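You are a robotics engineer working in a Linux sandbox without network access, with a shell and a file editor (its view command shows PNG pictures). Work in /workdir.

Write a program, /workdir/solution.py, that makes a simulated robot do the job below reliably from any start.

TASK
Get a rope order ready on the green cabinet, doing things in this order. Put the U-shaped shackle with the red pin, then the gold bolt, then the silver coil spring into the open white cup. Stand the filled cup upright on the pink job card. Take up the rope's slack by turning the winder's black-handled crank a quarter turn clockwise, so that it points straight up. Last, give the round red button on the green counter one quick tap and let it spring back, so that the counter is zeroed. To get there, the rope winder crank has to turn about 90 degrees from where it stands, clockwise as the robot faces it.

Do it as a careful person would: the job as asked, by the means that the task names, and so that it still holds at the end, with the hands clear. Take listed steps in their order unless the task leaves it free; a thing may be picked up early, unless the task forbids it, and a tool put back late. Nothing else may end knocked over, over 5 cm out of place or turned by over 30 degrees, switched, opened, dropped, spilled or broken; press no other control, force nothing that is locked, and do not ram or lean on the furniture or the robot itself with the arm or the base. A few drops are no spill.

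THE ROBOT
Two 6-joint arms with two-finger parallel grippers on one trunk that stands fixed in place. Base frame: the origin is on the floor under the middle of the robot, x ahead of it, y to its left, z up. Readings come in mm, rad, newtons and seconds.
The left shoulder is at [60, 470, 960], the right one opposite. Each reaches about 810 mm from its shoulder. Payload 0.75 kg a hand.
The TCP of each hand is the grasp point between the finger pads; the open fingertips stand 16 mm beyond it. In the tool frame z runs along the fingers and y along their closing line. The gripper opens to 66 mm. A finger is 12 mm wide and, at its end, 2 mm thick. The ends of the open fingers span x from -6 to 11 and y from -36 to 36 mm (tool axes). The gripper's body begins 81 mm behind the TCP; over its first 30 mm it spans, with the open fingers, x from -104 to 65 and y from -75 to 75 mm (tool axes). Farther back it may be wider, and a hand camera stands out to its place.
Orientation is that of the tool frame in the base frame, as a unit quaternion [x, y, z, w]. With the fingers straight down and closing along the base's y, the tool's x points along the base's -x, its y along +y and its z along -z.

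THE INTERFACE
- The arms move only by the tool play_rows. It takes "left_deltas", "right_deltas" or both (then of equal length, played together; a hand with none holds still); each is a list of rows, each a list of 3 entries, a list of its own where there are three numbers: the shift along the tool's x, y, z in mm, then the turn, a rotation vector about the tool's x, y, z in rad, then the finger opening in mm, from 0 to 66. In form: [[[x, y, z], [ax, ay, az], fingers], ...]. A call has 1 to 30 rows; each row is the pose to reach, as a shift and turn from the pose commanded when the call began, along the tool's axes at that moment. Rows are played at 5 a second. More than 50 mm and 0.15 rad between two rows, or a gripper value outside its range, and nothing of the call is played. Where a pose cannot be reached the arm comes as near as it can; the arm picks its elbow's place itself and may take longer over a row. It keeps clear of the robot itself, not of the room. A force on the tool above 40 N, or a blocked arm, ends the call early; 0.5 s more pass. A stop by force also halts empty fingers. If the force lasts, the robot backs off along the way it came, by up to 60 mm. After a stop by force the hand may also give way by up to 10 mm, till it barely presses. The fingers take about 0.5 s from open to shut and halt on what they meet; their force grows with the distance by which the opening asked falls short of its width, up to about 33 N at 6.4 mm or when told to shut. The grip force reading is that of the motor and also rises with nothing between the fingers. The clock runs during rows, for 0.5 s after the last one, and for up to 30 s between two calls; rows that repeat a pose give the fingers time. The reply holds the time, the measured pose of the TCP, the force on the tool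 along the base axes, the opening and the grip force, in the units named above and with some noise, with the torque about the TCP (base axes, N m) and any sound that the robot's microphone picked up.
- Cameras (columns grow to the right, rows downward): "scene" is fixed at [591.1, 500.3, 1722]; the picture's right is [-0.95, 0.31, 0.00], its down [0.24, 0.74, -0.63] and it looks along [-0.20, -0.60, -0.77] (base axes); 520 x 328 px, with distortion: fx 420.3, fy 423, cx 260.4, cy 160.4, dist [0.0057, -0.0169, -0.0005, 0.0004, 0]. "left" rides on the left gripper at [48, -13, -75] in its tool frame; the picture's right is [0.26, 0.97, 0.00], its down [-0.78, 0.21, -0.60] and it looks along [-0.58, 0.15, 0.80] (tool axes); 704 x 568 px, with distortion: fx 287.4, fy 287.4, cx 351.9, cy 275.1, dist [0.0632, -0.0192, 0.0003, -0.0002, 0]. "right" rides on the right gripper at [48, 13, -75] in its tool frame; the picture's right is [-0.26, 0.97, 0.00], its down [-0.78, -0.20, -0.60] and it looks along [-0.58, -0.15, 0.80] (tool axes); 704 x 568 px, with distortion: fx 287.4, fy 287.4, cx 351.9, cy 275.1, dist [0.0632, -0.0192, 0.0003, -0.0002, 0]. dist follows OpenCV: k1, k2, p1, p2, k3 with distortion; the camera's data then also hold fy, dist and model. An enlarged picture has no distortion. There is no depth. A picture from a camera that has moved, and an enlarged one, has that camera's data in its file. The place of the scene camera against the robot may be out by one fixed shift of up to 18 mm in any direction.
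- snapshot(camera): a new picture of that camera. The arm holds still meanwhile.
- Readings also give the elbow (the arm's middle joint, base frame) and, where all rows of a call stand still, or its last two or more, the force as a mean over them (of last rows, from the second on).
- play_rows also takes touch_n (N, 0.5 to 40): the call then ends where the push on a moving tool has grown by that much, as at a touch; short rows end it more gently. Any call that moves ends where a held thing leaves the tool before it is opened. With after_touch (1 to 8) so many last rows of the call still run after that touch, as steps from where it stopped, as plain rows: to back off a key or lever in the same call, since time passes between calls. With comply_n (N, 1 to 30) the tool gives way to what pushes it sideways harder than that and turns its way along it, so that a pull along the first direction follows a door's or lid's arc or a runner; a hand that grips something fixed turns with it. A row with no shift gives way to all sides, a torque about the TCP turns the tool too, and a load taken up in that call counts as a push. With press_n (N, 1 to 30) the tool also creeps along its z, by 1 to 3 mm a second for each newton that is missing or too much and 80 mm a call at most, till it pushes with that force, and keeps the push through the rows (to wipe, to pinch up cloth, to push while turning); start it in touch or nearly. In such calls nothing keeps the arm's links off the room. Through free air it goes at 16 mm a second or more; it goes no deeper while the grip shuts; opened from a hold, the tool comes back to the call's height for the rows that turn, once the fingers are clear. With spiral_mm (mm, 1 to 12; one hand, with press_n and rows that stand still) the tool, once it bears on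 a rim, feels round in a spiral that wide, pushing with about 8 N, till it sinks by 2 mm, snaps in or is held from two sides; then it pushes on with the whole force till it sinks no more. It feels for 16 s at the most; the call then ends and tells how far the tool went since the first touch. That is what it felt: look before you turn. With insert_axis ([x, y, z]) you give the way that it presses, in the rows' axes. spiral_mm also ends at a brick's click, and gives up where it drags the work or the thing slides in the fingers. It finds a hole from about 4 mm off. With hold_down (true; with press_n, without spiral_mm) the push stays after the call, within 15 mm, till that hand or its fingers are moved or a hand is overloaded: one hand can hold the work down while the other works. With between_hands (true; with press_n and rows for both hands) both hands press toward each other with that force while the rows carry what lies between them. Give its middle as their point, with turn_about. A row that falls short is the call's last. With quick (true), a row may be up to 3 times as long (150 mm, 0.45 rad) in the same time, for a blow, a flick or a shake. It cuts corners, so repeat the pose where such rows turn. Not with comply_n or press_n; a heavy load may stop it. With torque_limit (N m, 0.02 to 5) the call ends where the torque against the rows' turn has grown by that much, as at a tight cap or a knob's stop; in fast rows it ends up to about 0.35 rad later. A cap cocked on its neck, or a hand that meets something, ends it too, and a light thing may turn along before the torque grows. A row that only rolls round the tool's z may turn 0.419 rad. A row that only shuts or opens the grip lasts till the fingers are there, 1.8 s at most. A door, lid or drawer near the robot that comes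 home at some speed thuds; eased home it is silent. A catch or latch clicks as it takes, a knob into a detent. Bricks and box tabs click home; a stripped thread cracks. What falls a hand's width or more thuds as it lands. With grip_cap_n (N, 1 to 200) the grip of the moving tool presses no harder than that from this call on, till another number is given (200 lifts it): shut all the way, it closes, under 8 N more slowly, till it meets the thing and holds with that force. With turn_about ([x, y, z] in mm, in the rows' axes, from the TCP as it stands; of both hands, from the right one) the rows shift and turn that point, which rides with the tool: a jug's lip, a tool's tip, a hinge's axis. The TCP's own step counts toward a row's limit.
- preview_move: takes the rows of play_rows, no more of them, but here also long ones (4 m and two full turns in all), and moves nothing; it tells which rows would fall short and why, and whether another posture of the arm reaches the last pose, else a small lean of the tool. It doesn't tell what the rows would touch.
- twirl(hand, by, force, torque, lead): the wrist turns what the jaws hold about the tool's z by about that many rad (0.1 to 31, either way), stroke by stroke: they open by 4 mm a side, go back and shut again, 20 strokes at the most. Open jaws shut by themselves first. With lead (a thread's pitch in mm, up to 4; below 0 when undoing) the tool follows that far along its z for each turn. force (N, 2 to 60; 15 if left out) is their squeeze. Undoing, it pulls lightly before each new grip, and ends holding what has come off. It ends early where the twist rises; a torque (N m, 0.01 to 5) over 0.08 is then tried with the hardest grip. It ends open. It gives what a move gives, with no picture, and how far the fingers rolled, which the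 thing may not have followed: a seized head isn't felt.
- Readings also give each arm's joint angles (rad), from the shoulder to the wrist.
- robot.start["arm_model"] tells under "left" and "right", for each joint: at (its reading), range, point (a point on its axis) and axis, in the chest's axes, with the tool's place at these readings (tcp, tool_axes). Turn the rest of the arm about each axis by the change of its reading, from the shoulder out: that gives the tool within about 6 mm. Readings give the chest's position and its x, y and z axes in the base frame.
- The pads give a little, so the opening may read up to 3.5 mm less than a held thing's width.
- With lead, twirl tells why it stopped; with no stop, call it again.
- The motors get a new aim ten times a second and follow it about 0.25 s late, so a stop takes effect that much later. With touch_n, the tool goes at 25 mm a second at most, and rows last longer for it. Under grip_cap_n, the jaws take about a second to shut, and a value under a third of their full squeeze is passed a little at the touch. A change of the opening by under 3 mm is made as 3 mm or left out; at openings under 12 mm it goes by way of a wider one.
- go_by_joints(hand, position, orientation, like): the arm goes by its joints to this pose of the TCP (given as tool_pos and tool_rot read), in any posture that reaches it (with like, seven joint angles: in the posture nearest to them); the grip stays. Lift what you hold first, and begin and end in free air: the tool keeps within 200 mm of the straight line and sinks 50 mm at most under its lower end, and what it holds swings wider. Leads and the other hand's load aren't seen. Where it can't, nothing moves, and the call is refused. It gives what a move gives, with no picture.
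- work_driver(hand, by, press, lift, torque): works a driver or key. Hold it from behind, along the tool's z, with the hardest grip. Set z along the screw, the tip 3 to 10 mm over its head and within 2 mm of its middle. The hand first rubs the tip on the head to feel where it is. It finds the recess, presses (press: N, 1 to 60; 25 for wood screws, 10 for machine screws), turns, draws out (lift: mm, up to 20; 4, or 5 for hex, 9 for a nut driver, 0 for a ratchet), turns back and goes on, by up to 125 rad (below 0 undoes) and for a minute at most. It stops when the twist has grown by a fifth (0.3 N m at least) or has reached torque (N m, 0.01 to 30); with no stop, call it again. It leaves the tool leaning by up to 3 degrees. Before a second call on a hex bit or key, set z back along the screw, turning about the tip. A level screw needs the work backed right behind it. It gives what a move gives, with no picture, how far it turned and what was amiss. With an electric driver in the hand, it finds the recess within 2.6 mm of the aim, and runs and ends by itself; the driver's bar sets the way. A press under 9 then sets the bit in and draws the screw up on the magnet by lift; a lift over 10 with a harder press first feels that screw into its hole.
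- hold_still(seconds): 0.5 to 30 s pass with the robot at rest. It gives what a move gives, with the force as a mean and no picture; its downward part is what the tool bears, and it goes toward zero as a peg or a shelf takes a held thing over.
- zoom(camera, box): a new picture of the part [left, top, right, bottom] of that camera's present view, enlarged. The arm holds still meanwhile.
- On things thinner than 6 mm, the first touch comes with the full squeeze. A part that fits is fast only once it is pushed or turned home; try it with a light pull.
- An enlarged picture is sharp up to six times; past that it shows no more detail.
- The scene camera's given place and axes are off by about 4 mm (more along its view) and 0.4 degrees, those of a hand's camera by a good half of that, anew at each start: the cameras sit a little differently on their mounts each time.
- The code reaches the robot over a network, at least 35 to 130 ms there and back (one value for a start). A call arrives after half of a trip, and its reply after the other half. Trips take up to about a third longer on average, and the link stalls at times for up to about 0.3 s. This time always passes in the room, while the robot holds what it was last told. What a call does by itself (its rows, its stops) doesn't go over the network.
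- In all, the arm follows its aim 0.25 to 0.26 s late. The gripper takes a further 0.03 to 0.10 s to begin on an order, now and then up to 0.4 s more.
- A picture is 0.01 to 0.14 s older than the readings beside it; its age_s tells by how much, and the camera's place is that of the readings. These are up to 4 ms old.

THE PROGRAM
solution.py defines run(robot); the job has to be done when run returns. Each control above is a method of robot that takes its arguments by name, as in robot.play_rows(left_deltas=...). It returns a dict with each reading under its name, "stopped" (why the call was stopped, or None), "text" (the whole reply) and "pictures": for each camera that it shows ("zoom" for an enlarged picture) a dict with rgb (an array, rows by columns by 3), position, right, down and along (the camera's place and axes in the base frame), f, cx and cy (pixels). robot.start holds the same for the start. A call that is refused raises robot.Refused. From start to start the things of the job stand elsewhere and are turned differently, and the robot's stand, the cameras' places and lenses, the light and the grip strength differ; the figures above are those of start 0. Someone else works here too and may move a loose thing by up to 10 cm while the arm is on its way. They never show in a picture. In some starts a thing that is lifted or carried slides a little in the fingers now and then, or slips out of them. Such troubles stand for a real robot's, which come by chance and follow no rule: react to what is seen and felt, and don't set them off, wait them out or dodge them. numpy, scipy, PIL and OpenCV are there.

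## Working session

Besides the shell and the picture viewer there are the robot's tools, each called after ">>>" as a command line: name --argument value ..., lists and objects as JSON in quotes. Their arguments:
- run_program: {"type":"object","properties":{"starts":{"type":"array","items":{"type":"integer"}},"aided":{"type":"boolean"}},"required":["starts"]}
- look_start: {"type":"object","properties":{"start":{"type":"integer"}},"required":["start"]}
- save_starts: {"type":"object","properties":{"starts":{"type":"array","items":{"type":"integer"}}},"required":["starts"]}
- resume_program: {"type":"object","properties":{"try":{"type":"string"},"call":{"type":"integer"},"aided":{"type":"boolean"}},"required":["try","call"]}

Start 0 reads:
time: 0.0
left_tool_pos: [277.2, 85.4, 1155.1]
left_tool_rot: [0.001, 1.0, 0.005, -0.003]
left_wrist_force: [-0.1, 0.2, 0.6]
left_wrist_torque: [0.01, 0.01, -0.02]
left_grip_width: 66.1
left_grip_force: 0.1
left_joint angles: [1.056, 0.456, 0.0, 0.585, 0.002, 2.114, 1.054]
left_elbow: [151.0, 308.8, 1203.0]
right_tool_pos: [291.8, -200.3, 1156.1]
right_tool_rot: [-0.001, 1.0, -0.004, -0.003]
right_wrist_force: [0.8, 1.0, 0.6]
right_wrist_torque: [-0.03, 0.04, -0.01]
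right_grip_width: 66.1
right_grip_force: 0.1
right_joint angles: [0.86, 0.051, 0.0, 1.182, 0.0, 1.918, 0.857]
right_elbow: [109.1, -413.2, 1256.9]
chest position: [-0.1, 0.0, 959.9]
chest axes: [[1.0, 0.0, 0.0], [0.0, 1.0, 0.0], [0.0, 0.0, 1.0]]
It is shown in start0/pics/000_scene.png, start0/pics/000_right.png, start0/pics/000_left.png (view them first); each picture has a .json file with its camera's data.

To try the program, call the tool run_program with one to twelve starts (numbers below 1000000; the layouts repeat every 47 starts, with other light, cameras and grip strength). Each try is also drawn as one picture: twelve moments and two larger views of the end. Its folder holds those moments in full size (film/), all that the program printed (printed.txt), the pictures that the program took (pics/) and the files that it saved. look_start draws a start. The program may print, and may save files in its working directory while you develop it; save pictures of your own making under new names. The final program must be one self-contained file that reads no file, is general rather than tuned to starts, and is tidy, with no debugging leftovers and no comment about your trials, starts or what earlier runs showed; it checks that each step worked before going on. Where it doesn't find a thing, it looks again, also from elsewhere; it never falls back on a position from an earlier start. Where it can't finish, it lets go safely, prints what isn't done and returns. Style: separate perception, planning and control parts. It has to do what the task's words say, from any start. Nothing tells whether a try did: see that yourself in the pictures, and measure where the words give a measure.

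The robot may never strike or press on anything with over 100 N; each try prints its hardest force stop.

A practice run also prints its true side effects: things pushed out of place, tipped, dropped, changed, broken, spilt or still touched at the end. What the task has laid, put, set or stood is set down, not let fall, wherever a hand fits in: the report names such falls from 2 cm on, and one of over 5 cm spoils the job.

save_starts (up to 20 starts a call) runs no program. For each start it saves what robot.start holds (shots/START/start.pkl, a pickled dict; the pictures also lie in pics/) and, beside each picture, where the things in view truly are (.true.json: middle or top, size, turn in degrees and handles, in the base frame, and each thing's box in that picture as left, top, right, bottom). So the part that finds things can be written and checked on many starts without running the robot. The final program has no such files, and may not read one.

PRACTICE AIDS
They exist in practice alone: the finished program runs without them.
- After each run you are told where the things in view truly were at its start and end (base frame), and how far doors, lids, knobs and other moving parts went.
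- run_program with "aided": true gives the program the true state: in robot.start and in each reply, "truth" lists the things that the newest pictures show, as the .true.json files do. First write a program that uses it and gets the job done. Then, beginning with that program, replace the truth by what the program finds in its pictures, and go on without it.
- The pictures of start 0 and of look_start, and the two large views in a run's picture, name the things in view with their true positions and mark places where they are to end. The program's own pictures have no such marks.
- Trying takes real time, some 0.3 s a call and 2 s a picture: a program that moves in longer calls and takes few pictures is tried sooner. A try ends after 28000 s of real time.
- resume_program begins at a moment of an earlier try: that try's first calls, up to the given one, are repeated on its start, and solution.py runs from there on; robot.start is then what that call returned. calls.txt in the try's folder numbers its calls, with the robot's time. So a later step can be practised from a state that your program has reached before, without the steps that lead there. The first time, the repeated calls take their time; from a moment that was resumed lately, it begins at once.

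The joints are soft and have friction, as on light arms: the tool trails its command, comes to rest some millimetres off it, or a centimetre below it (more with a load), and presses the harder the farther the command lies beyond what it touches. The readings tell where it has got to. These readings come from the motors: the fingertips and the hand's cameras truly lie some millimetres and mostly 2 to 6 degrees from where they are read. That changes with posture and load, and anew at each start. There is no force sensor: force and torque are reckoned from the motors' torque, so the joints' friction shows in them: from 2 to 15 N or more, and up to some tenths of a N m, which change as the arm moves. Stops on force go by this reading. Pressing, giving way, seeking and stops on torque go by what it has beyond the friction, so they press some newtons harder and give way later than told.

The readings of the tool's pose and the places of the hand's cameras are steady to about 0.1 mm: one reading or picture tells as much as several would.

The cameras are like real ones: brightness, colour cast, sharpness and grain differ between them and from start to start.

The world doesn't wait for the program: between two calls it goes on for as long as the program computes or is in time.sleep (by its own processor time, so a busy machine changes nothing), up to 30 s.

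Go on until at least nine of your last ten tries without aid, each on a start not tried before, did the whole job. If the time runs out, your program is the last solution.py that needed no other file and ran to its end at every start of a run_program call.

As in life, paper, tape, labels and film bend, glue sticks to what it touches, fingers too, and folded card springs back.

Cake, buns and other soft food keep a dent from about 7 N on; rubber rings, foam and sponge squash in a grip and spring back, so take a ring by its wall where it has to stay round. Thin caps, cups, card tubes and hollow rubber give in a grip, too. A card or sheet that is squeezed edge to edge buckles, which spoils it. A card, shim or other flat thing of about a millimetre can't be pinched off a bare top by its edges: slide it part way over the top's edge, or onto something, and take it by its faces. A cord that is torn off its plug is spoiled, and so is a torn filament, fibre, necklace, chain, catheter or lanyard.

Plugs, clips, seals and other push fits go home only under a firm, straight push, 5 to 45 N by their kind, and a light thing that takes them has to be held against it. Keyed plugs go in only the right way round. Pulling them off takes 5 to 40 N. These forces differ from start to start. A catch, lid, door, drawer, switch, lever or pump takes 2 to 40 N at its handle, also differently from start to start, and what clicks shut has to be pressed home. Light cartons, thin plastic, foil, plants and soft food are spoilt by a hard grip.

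```bash
cd /workdir; ls -laR . | head -50; cat start0/pics/*.json; nproc; free -g; python3 -c "import sys, numpy, scipy, cv2, PIL; print(sys.version, numpy.__version__, scipy.__version__, cv2.__version__, PIL.__version__)"; pip list 2>/dev/null
```

```text
.:
total 16
drwxr-xr-x  4 agent agent 4096 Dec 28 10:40 .
drwxr-xr-x 22 root  root  4096 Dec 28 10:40 ..
drwxr-xr-x  2 agent agent 4096 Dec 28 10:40 pics
drwxr-xr-x  3 agent agent 4096 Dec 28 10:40 start0

./pics:
total 8
drwxr-xr-x 2 agent agent 4096 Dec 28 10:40 .
drwxr-xr-x 4 agent agent 4096 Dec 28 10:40 ..

./start0:
total 12
drwxr-xr-x 3 agent agent 4096 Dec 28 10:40 .
drwxr-xr-x 4 agent agent 4096 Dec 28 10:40 ..
drwxr-xr-x 2 agent agent 4096 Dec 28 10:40 pics

./start0/pics:
total 1496
drwxr-xr-x 2 agent agent   4096 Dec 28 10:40 .
drwxr-xr-x 3 agent agent   4096 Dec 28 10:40 ..
-rw-r--r-- 1 agent agent    271 Jan  1  1970 000_left.json
-rw-r--r-- 1 agent agent 588659 Jan  1  1970 000_left.png
-rw-r--r-- 1 agent agent    277 Jan  1  1970 000_right.json
-rw-r--r-- 1 agent agent 632549 Jan  1  1970 000_right.png
-rw-r--r-- 1 agent agent    274 Jan  1  1970 000_scene.json
-rw-r--r-- 1 agent agent 283282 Jan  1  1970 000_scene.png
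{"position": [229.8, 71.3, 1230.9], "right": [-0.2528, 0.9674, 0.011], "down": [0.7806, 0.1974, 0.593], "along": [0.5716, 0.1585, -0.8051], "f": 287.4, "cx": 351.9, "cy": 275.1, "fy": 287.4, "dist": [0.0632, -0.0192, 0.0003, -0.0002, 0], "model": "radial", "age_s": 0.03}{"position": [244.0, -187.2, 1231.6], "right": [0.2548, 0.967, -0.0097], "down": [0.7796, -0.1996, 0.5938], "along": [0.5721, -0.1589, -0.8047], "f": 287.4, "cx": 351.9, "cy": 275.1, "fy": 287.4, "dist": [0.0632, -0.0192, 0.0003, -0.0002, 0], "model": "radial", "age_s": 0.037}{"position": [591.1, 500.3, 1722.0], "right": [-0.9508, 0.3097, 0.0], "down": [0.2395, 0.7351, -0.6343], "along": [-0.1965, -0.6031, -0.7731], "f": 420.3, "cx": 260.4, "cy": 160.4, "fy": 423.0, "dist": [0.0057, -0.0169, -0.0005, 0.0004, 0], "model": "radial", "age_s": 0.02}2
               total        used        free      shared  buff/cache   available
Mem:               3           0           3           0           0           3
Swap:              0           0           0
3.13.15 (main, Aug  5 2026, 12:25:43) [GCC 15.3.0] 2.3.5 1.16.1 4.12.0 12.3.0
```

View /workdir/start0/pics/000_scene.png

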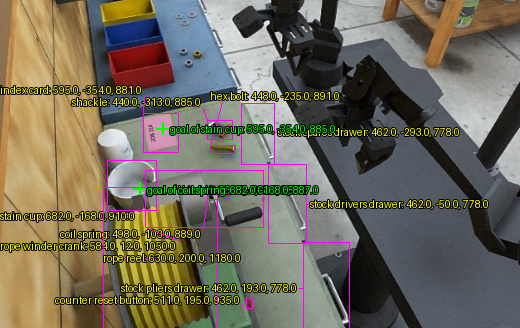

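View /workdir/start0/pics/000_right.png

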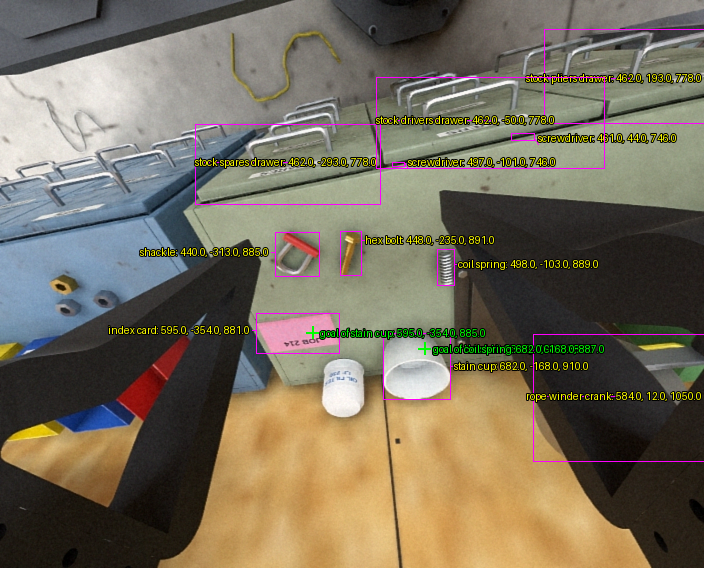

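View /workdir/start0/pics/000_left.png

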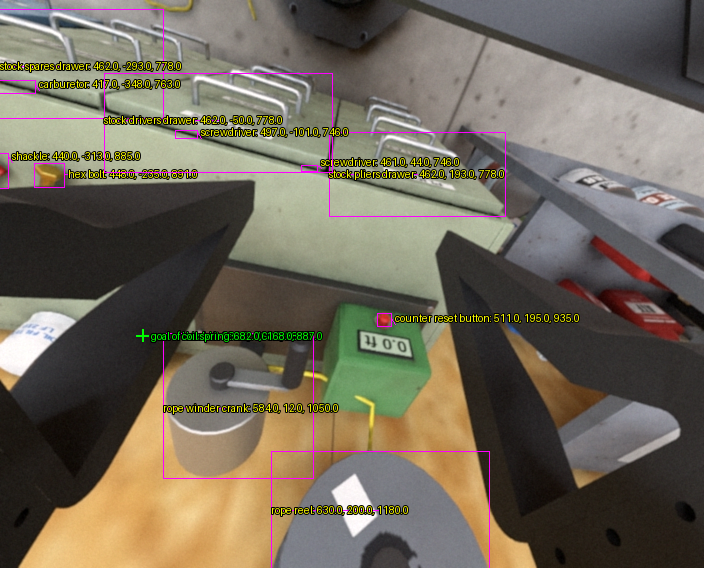

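>>> save_starts --starts '[0,1,2,3,4,5,6,7,8,9,10,11,12,13,14,15,16,17,18,19]'

```text
shots/0: start.pkl, pics/000_scene.true.json, pics/000_right.true.json, pics/000_left.true.json
shots/1: start.pkl, pics/000_scene.true.json, pics/000_right.true.json, pics/000_left.true.json
shots/2: start.pkl, pics/000_scene.true.json, pics/000_right.true.json, pics/000_left.true.json
shots/3: start.pkl, pics/000_scene.true.json, pics/000_right.true.json, pics/000_left.true.json
shots/4: start.pkl, pics/000_scene.true.json, pics/000_right.true.json, pics/000_left.true.json
shots/5: start.pkl, pics/000_scene.true.json, pics/000_right.true.json, pics/000_left.true.json
shots/6: start.pkl, pics/000_scene.true.json, pics/000_right.true.json, pics/000_left.true.json
shots/7: start.pkl, pics/000_scene.true.json, pics/000_right.true.json, pics/000_left.true.json
shots/8: start.pkl, pics/000_scene.true.json, pics/000_right.true.json, pics/000_left.true.json
shots/9: start.pkl, pics/000_scene.true.json, pics/000_right.true.json, pics/000_left.true.json
shots/10: start.pkl, pics/000_scene.true.json, pics/000_right.true.json, pics/000_left.true.json
shots/11: start.pkl, pics/000_scene.true.json, pics/000_right.true.json, pics/000_left.true.json
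shots/12: start.pkl, pics/000_scene.true.json, pics/000_right.true.json, pics/000_left.true.json
shots/13: start.pkl, pics/000_scene.true.json, pics/000_right.true.json, pics/000_left.true.json
shots/14: start.pkl, pics/000_scene.true.json, pics/000_right.true.json, pics/000_left.true.json
shots/15: start.pkl, pics/000_scene.true.json, pics/000_right.true.json, pics/000_left.true.json
shots/16: start.pkl, pics/000_scene.true.json, pics/000_right.true.json, pics/000_left.true.json
shots/17: start.pkl, pics/000_scene.true.json, pics/000_right.true.json, pics/000_left.true.json
shots/18: start.pkl, pics/000_scene.true.json, pics/000_right.true.json, pics/000_left.true.json
shots/19: start.pkl, pics/000_scene.true.json, pics/000_right.true.json, pics/000_left.true.json
```

```bash
cd /workdir; ls -la shots/0 shots/0/pics; for f in shots/0/pics/*.true.json; do echo $f; cat $f; echo; done; python3 -c "
import pickle
d=pickle.load(open('shots/0/start.pkl','rb'))
for k,v in d.items():
    if k=='pictures':
        for c,p in v.items(): print(c,{a:(b if a!='rgb' else b.shape) for a,b in p.items()})
    else: print(k,repr(v))
"
```

```text
shots/0:
total 2860
drwxr-xr-x  3 agent agent    4096 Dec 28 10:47 .
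drwxr-xr-x 22 agent agent    4096 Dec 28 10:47 ..
drwxr-xr-x  2 agent agent    4096 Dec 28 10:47 pics
-rw-r--r--  1 agent agent 2915927 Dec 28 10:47 start.pkl

shots/0/pics:
total 1528
drwxr-xr-x 2 agent agent   4096 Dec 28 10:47 .
drwxr-xr-x 3 agent agent   4096 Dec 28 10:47 ..
-rw-r--r-- 1 agent agent    271 Jan  1  1970 000_left.json
-rw-r--r-- 1 agent agent 598055 Jan  1  1970 000_left.png
-rw-r--r-- 1 agent agent   2591 Jan  1  1970 000_left.true.json
-rw-r--r-- 1 agent agent    277 Jan  1  1970 000_right.json
-rw-r--r-- 1 agent agent 651691 Jan  1  1970 000_right.png
-rw-r--r-- 1 agent agent   2600 Jan  1  1970 000_right.true.json
-rw-r--r-- 1 agent agent    274 Jan  1  1970 000_scene.json
-rw-r--r-- 1 agent agent 272342 Jan  1  1970 000_scene.png
-rw-r--r-- 1 agent agent   2602 Jan  1  1970 000_scene.true.json
shots/0/pics/000_left.true.json
{"time_s": 0.0, "things": [{"name": "shackle", "centre": [440.0, -313.0, 885.0], "size": [61.0, 52.0, 12.0], "yaw": -47.0, "tilt": 1, "foot_top_z": [879.0, 892.0], "box": [-15, 153, 8, 188]}, {"name": "stain cup", "centre": [682.0, -168.0, 910.0], "size": [110.0, 105.0, 60.0], "yaw": 93.0, "tilt": 0, "foot_top_z": [880.0, 940.0]}, {"name": "hex bolt", "centre": [448.0, -235.0, 891.0], "size": [63.0, 19.0, 22.0], "yaw": -24.0, "tilt": 0, "foot_top_z": [880.0, 902.0], "box": [34, 163, 64, 187]}, {"name": "coil spring", "centre": [498.0, -103.0, 889.0], "size": [56.0, 21.0, 21.0], "yaw": 3.0, "tilt": 22, "foot_top_z": [876.0, 903.0]}, {"name": "index card", "centre": [595.0, -354.0, 881.0], "size": [127.0, 76.0, 2.0], "yaw": -91.0, "tilt": 0, "foot_top_z": [880.0, 882.0]}, {"name": "rope winder crank", "centre": [584.0, 12.0, 1050.0], "handles": [[475.0, 80.0, 1050.0]], "moves": "turns", "axis": [1.0, 0.0, 0.0], "pivot": [520.0,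 10.0, 1050.0], "now": 90.0, "shut_open": [0.0, 360.0], "box": [163, 333, 313, 478]}, {"name": "counter reset button", "centre": [511.0, 195.0, 935.0], "handles": [[505.0, 195.0, 935.0]], "moves": "slides", "axis": [1.0, 0.0, 0.0], "now": -0.0, "shut_open": [0.0, 6.0], "box": [377, 313, 391, 326]}, {"name": "rope reel", "centre": [630.0, 200.0, 1180.0], "moves": "turns", "axis": [1.0, 0.0, 0.0], "pivot": [630.0, 200.0, 1180.0], "now": 55.8, "shut_open": [0.0, 360.0], "box": [271, 451, 489, 571]}, {"name": "stock spares drawer", "centre": [462.0, -293.0, 778.0], "handles": [[304.0, -293.0, 794.0]], "moves": "slides", "axis": [-1.0, 0.0, 0.0], "now": 0.0, "shut_open": [0.0, 288.0], "box": [-15, 9, 163, 118]}, {"name": "stock pliers drawer", "centre": [462.0, 193.0, 778.0], "handles": [[304.0, 193.0, 794.0]], "moves": "slides", "axis": [-1.0, 0.0, 0.0], "now": 0.0, "shut_open": [0.0, 288.0], "box": [329, 132, 505, 216]}, {"name": "screwdriver", "centre": [461.0, 44.0, 746.0], "size": [175.0, 24.0, 25.0], "yaw": 0.0, "tilt": 0, "foot_top_z": [734.0, 759.0], "box": [301, 165, 317, 171]}, {"name": "carburetor", "centre": [417.0, -348.0, 763.0], "size": [71.0, 60.0, 58.0], "yaw": -84.0, "tilt": 0, "foot_top_z": [734.0, 792.0], "box": [-5, 80, 35, 93]}, {"name": "stock drivers drawer", "centre": [462.0, -50.0, 778.0], "handles": [[304.0, -50.0, 794.0]], "moves": "slides", "axis": [-1.0, 0.0, 0.0], "now": 0.0, "shut_open": [0.0, 288.0], "box": [104, 73, 332, 172]}, {"name": "screwdriver", "centre": [497.0, -101.0, 746.0], "size": [245.0, 24.0, 25.0], "yaw": 21.0, "tilt": 0, "foot_top_z": [734.0, 759.0], "box": [175, 130, 197, 138]}]}
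shots/0/pics/000_right.true.json
{"time_s": 0.0, "things": [{"name": "shackle", "centre": [440.0, -313.0, 885.0], "size": [61.0, 52.0, 12.0], "yaw": -47.0, "tilt": 1, "foot_top_z": [879.0, 892.0], "box": [275, 232, 319, 276]}, {"name": "stain cup", "centre": [682.0, -168.0, 910.0], "size": [110.0, 105.0, 60.0], "yaw": 93.0, "tilt": 0, "foot_top_z": [880.0, 940.0], "box": [383, 333, 450, 399]}, {"name": "hex bolt", "centre": [448.0, -235.0, 891.0], "size": [63.0, 19.0, 22.0], "yaw": -24.0, "tilt": 0, "foot_top_z": [880.0, 902.0], "box": [340, 231, 361, 275]}, {"name": "coil spring", "centre": [498.0, -103.0, 889.0], "size": [56.0, 21.0, 21.0], "yaw": 3.0, "tilt": 22, "foot_top_z": [876.0, 903.0], "box": [437, 249, 454, 285]}, {"name": "index card", "centre": [595.0, -354.0, 881.0], "size": [127.0, 76.0, 2.0], "yaw": -91.0, "tilt": 0, "foot_top_z": [880.0, 882.0], "box": [256, 313, 339, 353]}, {"name": "rope winder crank", "centre": [584.0, 12.0, 1050.0], "handles": [[475.0, 80.0, 1050.0]], "moves": "turns", "axis": [1.0, 0.0, 0.0], "pivot": [520.0, 10.0, 1050.0], "now": 90.0, "shut_open": [0.0, 360.0], "box": [533, 334, 709, 461]}, {"name": "counter reset button", "centre": [511.0, 195.0, 935.0], "handles": [[505.0, 195.0, 935.0]], "moves": "slides", "axis": [1.0, 0.0, 0.0], "now": -0.0, "shut_open": [0.0, 6.0]}, {"name": "rope reel", "centre": [630.0, 200.0, 1180.0], "moves": "turns", "axis": [1.0, 0.0, 0.0], "pivot": [630.0, 200.0, 1180.0], "now": 55.8, "shut_open": [0.0, 360.0]}, {"name": "stock spares drawer", "centre": [462.0, -293.0, 778.0], "handles": [[304.0, -293.0, 794.0]], "moves": "slides", "axis": [-1.0, 0.0, 0.0], "now": 0.0, "shut_open": [0.0, 288.0], "box": [195, 124, 380, 204]}, {"name": "stock pliers drawer", "centre": [462.0, 193.0, 778.0], "handles": [[304.0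, 193.0, 794.0]], "moves": "slides", "axis": [-1.0, 0.0, 0.0], "now": 0.0, "shut_open": [0.0, 288.0], "box": [544, 29, 719, 123]}, {"name": "screwdriver", "centre": [461.0, 44.0, 746.0], "size": [175.0, 24.0, 25.0], "yaw": 0.0, "tilt": 0, "foot_top_z": [734.0, 759.0], "box": [511, 133, 534, 140]}, {"name": "carburetor", "centre": [417.0, -348.0, 763.0], "size": [71.0, 60.0, 58.0], "yaw": -84.0, "tilt": 0, "foot_top_z": [734.0, 792.0]}, {"name": "stock drivers drawer", "centre": [462.0, -50.0, 778.0], "handles": [[304.0, -50.0, 794.0]], "moves": "slides", "axis": [-1.0, 0.0, 0.0], "now": 0.0, "shut_open": [0.0, 288.0], "box": [376, 77, 604, 168]}, {"name": "screwdriver", "centre": [497.0, -101.0, 746.0], "size": [245.0, 24.0, 25.0], "yaw": 21.0, "tilt": 0, "foot_top_z": [734.0, 759.0], "box": [392, 162, 404, 166]}]}
shots/0/pics/000_scene.true.json
{"time_s": 0.0, "things": [{"name": "shackle", "centre": [440.0, -313.0, 885.0], "size": [61.0, 52.0, 12.0], "yaw": -47.0, "tilt": 1, "foot_top_z": [879.0, 892.0], "box": [207, 120, 232, 139]}, {"name": "stain cup", "centre": [682.0, -168.0, 910.0], "size": [110.0, 105.0, 60.0], "yaw": 93.0, "tilt": 0, "foot_top_z": [880.0, 940.0], "box": [107, 160, 156, 210]}, {"name": "hex bolt", "centre": [448.0, -235.0, 891.0], "size": [63.0, 19.0, 22.0], "yaw": -24.0, "tilt": 0, "foot_top_z": [880.0, 902.0], "box": [210, 145, 235, 153]}, {"name": "coil spring", "centre": [498.0, -103.0, 889.0], "size": [56.0, 21.0, 21.0], "yaw": 3.0, "tilt": 22, "foot_top_z": [876.0, 903.0], "box": [207, 185, 229, 199]}, {"name": "index card", "centre": [595.0, -354.0, 881.0], "size": [127.0, 76.0, 2.0], "yaw": -91.0, "tilt": 0, "foot_top_z": [880.0, 882.0], "box": [143, 113, 178, 152]}, {"name": "rope winder crank", "centre": [584.0, 12.0, 1050.0], "handles":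 [[475.0, 80.0, 1050.0]], "moves": "turns", "axis": [1.0, 0.0, 0.0], "pivot": [520.0, 10.0, 1050.0], "now": 90.0, "shut_open": [0.0, 360.0], "box": [145, 170, 263, 227]}, {"name": "counter reset button", "centre": [511.0, 195.0, 935.0], "handles": [[505.0, 195.0, 935.0]], "moves": "slides", "axis": [1.0, 0.0, 0.0], "now": -0.0, "shut_open": [0.0, 6.0], "box": [246, 298, 252, 308]}, {"name": "rope reel", "centre": [630.0, 200.0, 1180.0], "moves": "turns", "axis": [1.0, 0.0, 0.0], "pivot": [630.0, 200.0, 1180.0], "now": 55.8, "shut_open": [0.0, 360.0], "box": [103, 187, 217, 330]}, {"name": "stock spares drawer", "centre": [462.0, -293.0, 778.0], "handles": [[304.0, -293.0, 794.0]], "moves": "slides", "axis": [-1.0, 0.0, 0.0], "now": 0.0, "shut_open": [0.0, 288.0], "box": [241, 103, 274, 164]}, {"name": "stock pliers drawer", "centre": [462.0, 193.0, 778.0], "handles": [[304.0, 193.0, 794.0]], "moves": "slides", "axis": [-1.0, 0.0, 0.0], "now": 0.0, "shut_open": [0.0, 288.0], "box": [303, 242, 349, 330]}, {"name": "screwdriver", "centre": [461.0, 44.0, 746.0], "size": [175.0, 24.0, 25.0], "yaw": 0.0, "tilt": 0, "foot_top_z": [734.0, 759.0]}, {"name": "carburetor", "centre": [417.0, -348.0, 763.0], "size": [71.0, 60.0, 58.0], "yaw": -84.0, "tilt": 0, "foot_top_z": [734.0, 792.0]}, {"name": "stock drivers drawer", "centre": [462.0, -50.0, 778.0], "handles": [[304.0, -50.0, 794.0]], "moves": "slides", "axis": [-1.0, 0.0, 0.0], "now": 0.0, "shut_open": [0.0, 288.0], "box": [268, 164, 306, 243]}, {"name": "screwdriver", "centre": [497.0, -101.0, 746.0], "size": [245.0, 24.0, 25.0], "yaw": 21.0, "tilt": 0, "foot_top_z": [734.0, 759.0]}]}
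stopped None
text 'time: 0.0\nleft_tool_pos: [277.2, 85.4, 1155.1]\nleft_tool_rot: [0.001, 1.0, 0.005, -0.003]\nleft_wrist_force: [-0.1, 0.2, 0.6]\nleft_wrist_torque: [0.01, 0.01, -0.02]\nleft_grip_width: 66.1\nleft_grip_force: 0.1\nleft_joint angles: [1.056, 0.456, 0.0, 0.585, 0.002, 2.114, 1.054]\nleft_elbow: [151.0, 308.8, 1203.0]\nright_tool_pos: [291.8, -200.3, 1156.1]\nright_tool_rot: [-0.001, 1.0, -0.004, -0.003]\nright_wrist_force: [0.8, 1.0, 0.6]\nright_wrist_torque: [-0.03, 0.04, -0.01]\nright_grip_width: 66.1\nright_grip_force: 0.1\nright_joint angles: [0.86, 0.051, 0.0, 1.182, 0.0, 1.918, 0.857]\nright_elbow: [109.1, -413.2, 1256.9]\nchest position: [-0.1, 0.0, 959.9]\nchest axes: [[1.0, 0.0, 0.0], [0.0, 1.0, 0.0], [0.0, 0.0, 1.0]]'
time 0.0
left_tool_pos [277.2, 85.4, 1155.1]
left_tool_rot [0.001, 1.0, 0.005, -0.003]
left_wrist_force [-0.1, 0.2, 0.6]
left_wrist_torque [0.01, 0.01, -0.02]
left_grip_width 66.1
left_grip_force 0.1
left_joint angles [1.056, 0.456, 0.0, 0.585, 0.002, 2.114, 1.054]
left_elbow [151.0, 308.8, 1203.0]
right_tool_pos [291.8, -200.3, 1156.1]
right_tool_rot [-0.001, 1.0, -0.004, -0.003]
right_wrist_force [0.8, 1.0, 0.6]
right_wrist_torque [-0.03, 0.04, -0.01]
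right_grip_width 66.1
right_grip_force 0.1
right_joint angles [0.86, 0.051, 0.0, 1.182, 0.0, 1.918, 0.857]
right_elbow [109.1, -413.2, 1256.9]
chest position [-0.1, 0.0, 959.9]
chest axes [[1.0, 0.0, 0.0], [0.0, 1.0, 0.0], [0.0, 0.0, 1.0]]
scene {'position': array([ 591.1,  500.3, 1722. ]), 'right': array([-0.9508,  0.3097,  0.    ]), 'down': array([ 0.2395,  0.7351, -0.6343]), 'along': array([-0.1965, -0.6031, -0.7731]), 'f': 420.3, 'cx': 260.4, 'cy': 160.4, 'fy': 423.0, 'dist': array([ 0.0057, -0.0169, -0.0005,  0.0004,  0.    ]), 'model': 'radial', 'age_s': 0.02, 'rgb': (328, 520, 3)}
right {'position': array([ 244. , -187.2, 1231.6]), 'right': array([ 0.2548,  0.967 , -0.0097]), 'down': array([ 0.7796, -0.1996,  0.5938]), 'along': array([ 0.5721, -0.1589, -0.8047]), 'f': 287.4, 'cx': 351.9, 'cy': 275.1, 'fy': 287.4, 'dist': array([ 0.0632, -0.0192,  0.0003, -0.0002,  0.    ]), 'model': 'radial', 'age_s': 0.037, 'rgb': (568, 704, 3)}
left {'position': array([ 229.8,   71.3, 1230.9]), 'right': array([-0.2528,  0.9674,  0.011 ]), 'down': array([0.7806, 0.1974, 0.593 ]), 'along': array([ 0.5716,  0.1585, -0.8051]), 'f': 287.4, 'cx': 351.9, 'cy': 275.1, 'fy': 287.4, 'dist': array([ 0.0632, -0.0192,  0.0003, -0.0002,  0.    ]), 'model': 'radial', 'age_s': 0.03, 'rgb': (568, 704, 3)}
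arm_model {'left': {'at': [1.05575, 0.45553, 0.0, 0.58538, 0.00157, 2.11307, 1.05366], 'range': [[-3.05433, 3.05433], [-1.81514, 1.22173], [0.0, 0.0], [0.03491, 3.10669], [-3.05433, 3.05433], [-1.8326, 2.19911], [-3.05433, 3.05433]], 'point': [[60.0, 470.0, -48.1], [60.0, 470.0, 0.0], [60.0, 470.0, 0.0], [151.4, 308.6, 243.2], [236.4, 158.4, 344.3], [278.9, 83.3, 394.8], [278.1, 84.4, 290.1]], 'axis': [[0.0, 0.0, -1.0], [0.8702, 0.4926, 0.0], [0.0, 0.0, 0.0], [0.8702, 0.4926, 0.0], [-0.4251, 0.7509, -0.5053], [0.8706, 0.492, -0.0013], [0.0073, -0.0102, 0.9999]], 'slides': [False, False, False, False, False, False, False], 'tcp': [277.5, 85.4, 195.1], 'tool_axes': [[-1.0, 0.002, 0.0065], [0.002, 0.9999, 0.0102], [-0.0065, 0.0102, -0.9999]]}, 'right': {'at': [0.8608, 0.05044, 0.0, 1.18229, 0.0, 1.91864, 0.85765], 'range': [[-3.05433, 3.05433], [-1.81514, 1.22173], [0.0, 0.0], [0.03491, 3.10669], [-3.05433, 3.05433], [-1.8326, 2.19911], [-3.05433, 3.05433]], 'point': [[60.0, -470.0, -48.0], [60.0, -470.0, 0.0], [60.0, -470.0, 0.0], [108.6, -413.4, 296.6], [231.6, -270.4, 363.0], [293.1, -198.8, 396.2], [292.4, -199.6, 291.4]], 'axis': [[0.0, 0.0, 1.0], [-0.7584, 0.6518, 0.0], [0.0, 0.0, 0.0], [-0.7584, 0.6518, 0.0], [0.6148, 0.7154, 0.3318], [-0.7584, 0.6518, -0.0001], [-0.0062, -0.0074, -1.0]], 'slides': [False, False, False, False, False, False, False], 'tcp': [291.9, -200.3, 196.4], 'tool_axes': [[-1.0, -0.0024, 0.0055], [-0.0024, 1.0, -0.0074], [-0.0054, -0.0074, -1.0]]}}
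```

>>> save_starts --starts '[20,21,22,23,24,25,26,27,28,29,30,31,32,33,34,35,36,37,38,39]'

```text
shots/20: start.pkl, pics/000_scene.true.json, pics/000_right.true.json, pics/000_left.true.json
shots/21: start.pkl, pics/000_scene.true.json, pics/000_right.true.json, pics/000_left.true.json
shots/22: start.pkl, pics/000_scene.true.json, pics/000_right.true.json, pics/000_left.true.json
shots/23: start.pkl, pics/000_scene.true.json, pics/000_right.true.json, pics/000_left.true.json
shots/24: start.pkl, pics/000_scene.true.json, pics/000_right.true.json, pics/000_left.true.json
shots/25: start.pkl, pics/000_scene.true.json, pics/000_right.true.json, pics/000_left.true.json
shots/26: start.pkl, pics/000_scene.true.json, pics/000_right.true.json, pics/000_left.true.json
shots/27: start.pkl, pics/000_scene.true.json, pics/000_right.true.json, pics/000_left.true.json
shots/28: start.pkl, pics/000_scene.true.json, pics/000_right.true.json, pics/000_left.true.json
shots/29: start.pkl, pics/000_scene.true.json, pics/000_right.true.json, pics/000_left.true.json
shots/30: start.pkl, pics/000_scene.true.json, pics/000_right.true.json, pics/000_left.true.json
shots/31: start.pkl, pics/000_scene.true.json, pics/000_right.true.json, pics/000_left.true.json
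shots/32: start.pkl, pics/000_scene.true.json, pics/000_right.true.json, pics/000_left.true.json
shots/33: start.pkl, pics/000_scene.true.json, pics/000_right.true.json, pics/000_left.true.json
shots/34: start.pkl, pics/000_scene.true.json, pics/000_right.true.json, pics/000_left.true.json
shots/35: start.pkl, pics/000_scene.true.json, pics/000_right.true.json, pics/000_left.true.json
shots/36: start.pkl, pics/000_scene.true.json, pics/000_right.true.json, pics/000_left.true.json
shots/37: start.pkl, pics/000_scene.true.json, pics/000_right.true.json, pics/000_left.true.json
shots/38: start.pkl, pics/000_scene.true.json, pics/000_right.true.json, pics/000_left.true.json
shots/39: start.pkl, pics/000_scene.true.json, pics/000_right.true.json, pics/000_left.true.json
```

>>> save_starts --starts '[40,41,42,43,44,45,46,47,48,49,50,51,52,53,54,55,56,57,58,59]'

```text
shots/40: start.pkl, pics/000_scene.true.json, pics/000_right.true.json, pics/000_left.true.json
shots/41: start.pkl, pics/000_scene.true.json, pics/000_right.true.json, pics/000_left.true.json
shots/42: start.pkl, pics/000_scene.true.json, pics/000_right.true.json, pics/000_left.true.json
shots/43: start.pkl, pics/000_scene.true.json, pics/000_right.true.json, pics/000_left.true.json
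shots/44: start.pkl, pics/000_scene.true.json, pics/000_right.true.json, pics/000_left.true.json
shots/45: start.pkl, pics/000_scene.true.json, pics/000_right.true.json, pics/000_left.true.json
shots/46: start.pkl, pics/000_scene.true.json, pics/000_right.true.json, pics/000_left.true.json
shots/47: start.pkl, pics/000_scene.true.json, pics/000_right.true.json, pics/000_left.true.json
shots/48: start.pkl, pics/000_scene.true.json, pics/000_right.true.json, pics/000_left.true.json
shots/49: start.pkl, pics/000_scene.true.json, pics/000_right.true.json, pics/000_left.true.json
shots/50: start.pkl, pics/000_scene.true.json, pics/000_right.true.json, pics/000_left.true.json
shots/51: start.pkl, pics/000_scene.true.json, pics/000_right.true.json, pics/000_left.true.json
shots/52: start.pkl, pics/000_scene.true.json, pics/000_right.true.json, pics/000_left.true.json
shots/53: start.pkl, pics/000_scene.true.json, pics/000_right.true.json, pics/000_left.true.json
shots/54: start.pkl, pics/000_scene.true.json, pics/000_right.true.json, pics/000_left.true.json
shots/55: start.pkl, pics/000_scene.true.json, pics/000_right.true.json, pics/000_left.true.json
shots/56: start.pkl, pics/000_scene.true.json, pics/000_right.true.json, pics/000_left.true.json
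shots/57: start.pkl, pics/000_scene.true.json, pics/000_right.true.json, pics/000_left.true.json
shots/58: start.pkl, pics/000_scene.true.json, pics/000_right.true.json, pics/000_left.true.json
shots/59: start.pkl, pics/000_scene.true.json, pics/000_right.true.json, pics/000_left.true.json
```

```bash
cd /workdir; mkdir -p dev view; cat > dev/summ.py <<'E'
import json,pickle,glob,sys
import numpy as np
for s in range(60):
    T={}
    for c in ['scene','left','right']:
        for t in json.load(open(f'shots/{s}/pics/000_{c}.true.json'))['things']:
            T.setdefault(t['name'],t)
    d=pickle.load(open(f'shots/{s}/start.pkl','rb'))
    def f(n):
        t=T.get(n)
        if t is None: return '---'
        c=t['centre']
        return '%4d %4d %4d y%4d'%(*c,t['yaw'])
    cr=T['rope winder crank'];b=T['counter reset button']
    print(s,'|',f('shackle'),'|',f('hex bolt'),'|',f('coil spring'),'|',f('stain cup'),'|',f('index card'),'| piv',cr['pivot'],cr['handles'][0],cr['axis'],cr['now'],'| b',b['handles'][0])
print()
for s in range(60):
    T={}
    for c in ['scene','left','right']:
        for t in json.load(open(f'shots/{s}/pics/000_{c}.true.json'))['things']:
            T.setdefault(t['name'],t)
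    d=pickle.load(open(f'shots/{s}/start.pkl','rb'))
    print(s,[T[n]['size'] for n in ['shackle','hex bolt','coil spring','stain cup','index card'] if n in T], d['left_tool_pos'],d['right_tool_pos'],d['pictures']['scene']['position'],d['chest position'])
E
python3 dev/summ.py
```

```text
0 |  440 -313  885 y -47 |  448 -235  891 y -24 |  498 -103  889 y   3 |  682 -168  910 y  93 |  595 -354  881 y -91 | piv [520.0, 10.0, 1050.0] [475.0, 80.0, 1050.0] [1.0, 0.0, 0.0] 90.0 | b [505.0, 195.0, 935.0]
1 |  331 -324  885 y 169 |  347 -224  891 y -38 |  330  -84  889 y -35 |  492  -99  910 y  55 |  460 -250  881 y  90 | piv [470.0, 60.0, 1050.0] [425.0, 130.0, 1050.0] [1.0, 0.0, 0.0] 90.0 | b [455.0, 245.0, 935.0]Traceback (most recent call last):
  File "/workdir/dev/summ.py", line 14, in <module>
    cr=T['rope winder crank'];b=T['counter reset button']
                                ~^^^^^^^^^^^^^^^^^^^^^^^^
KeyError: 'counter reset button'
```

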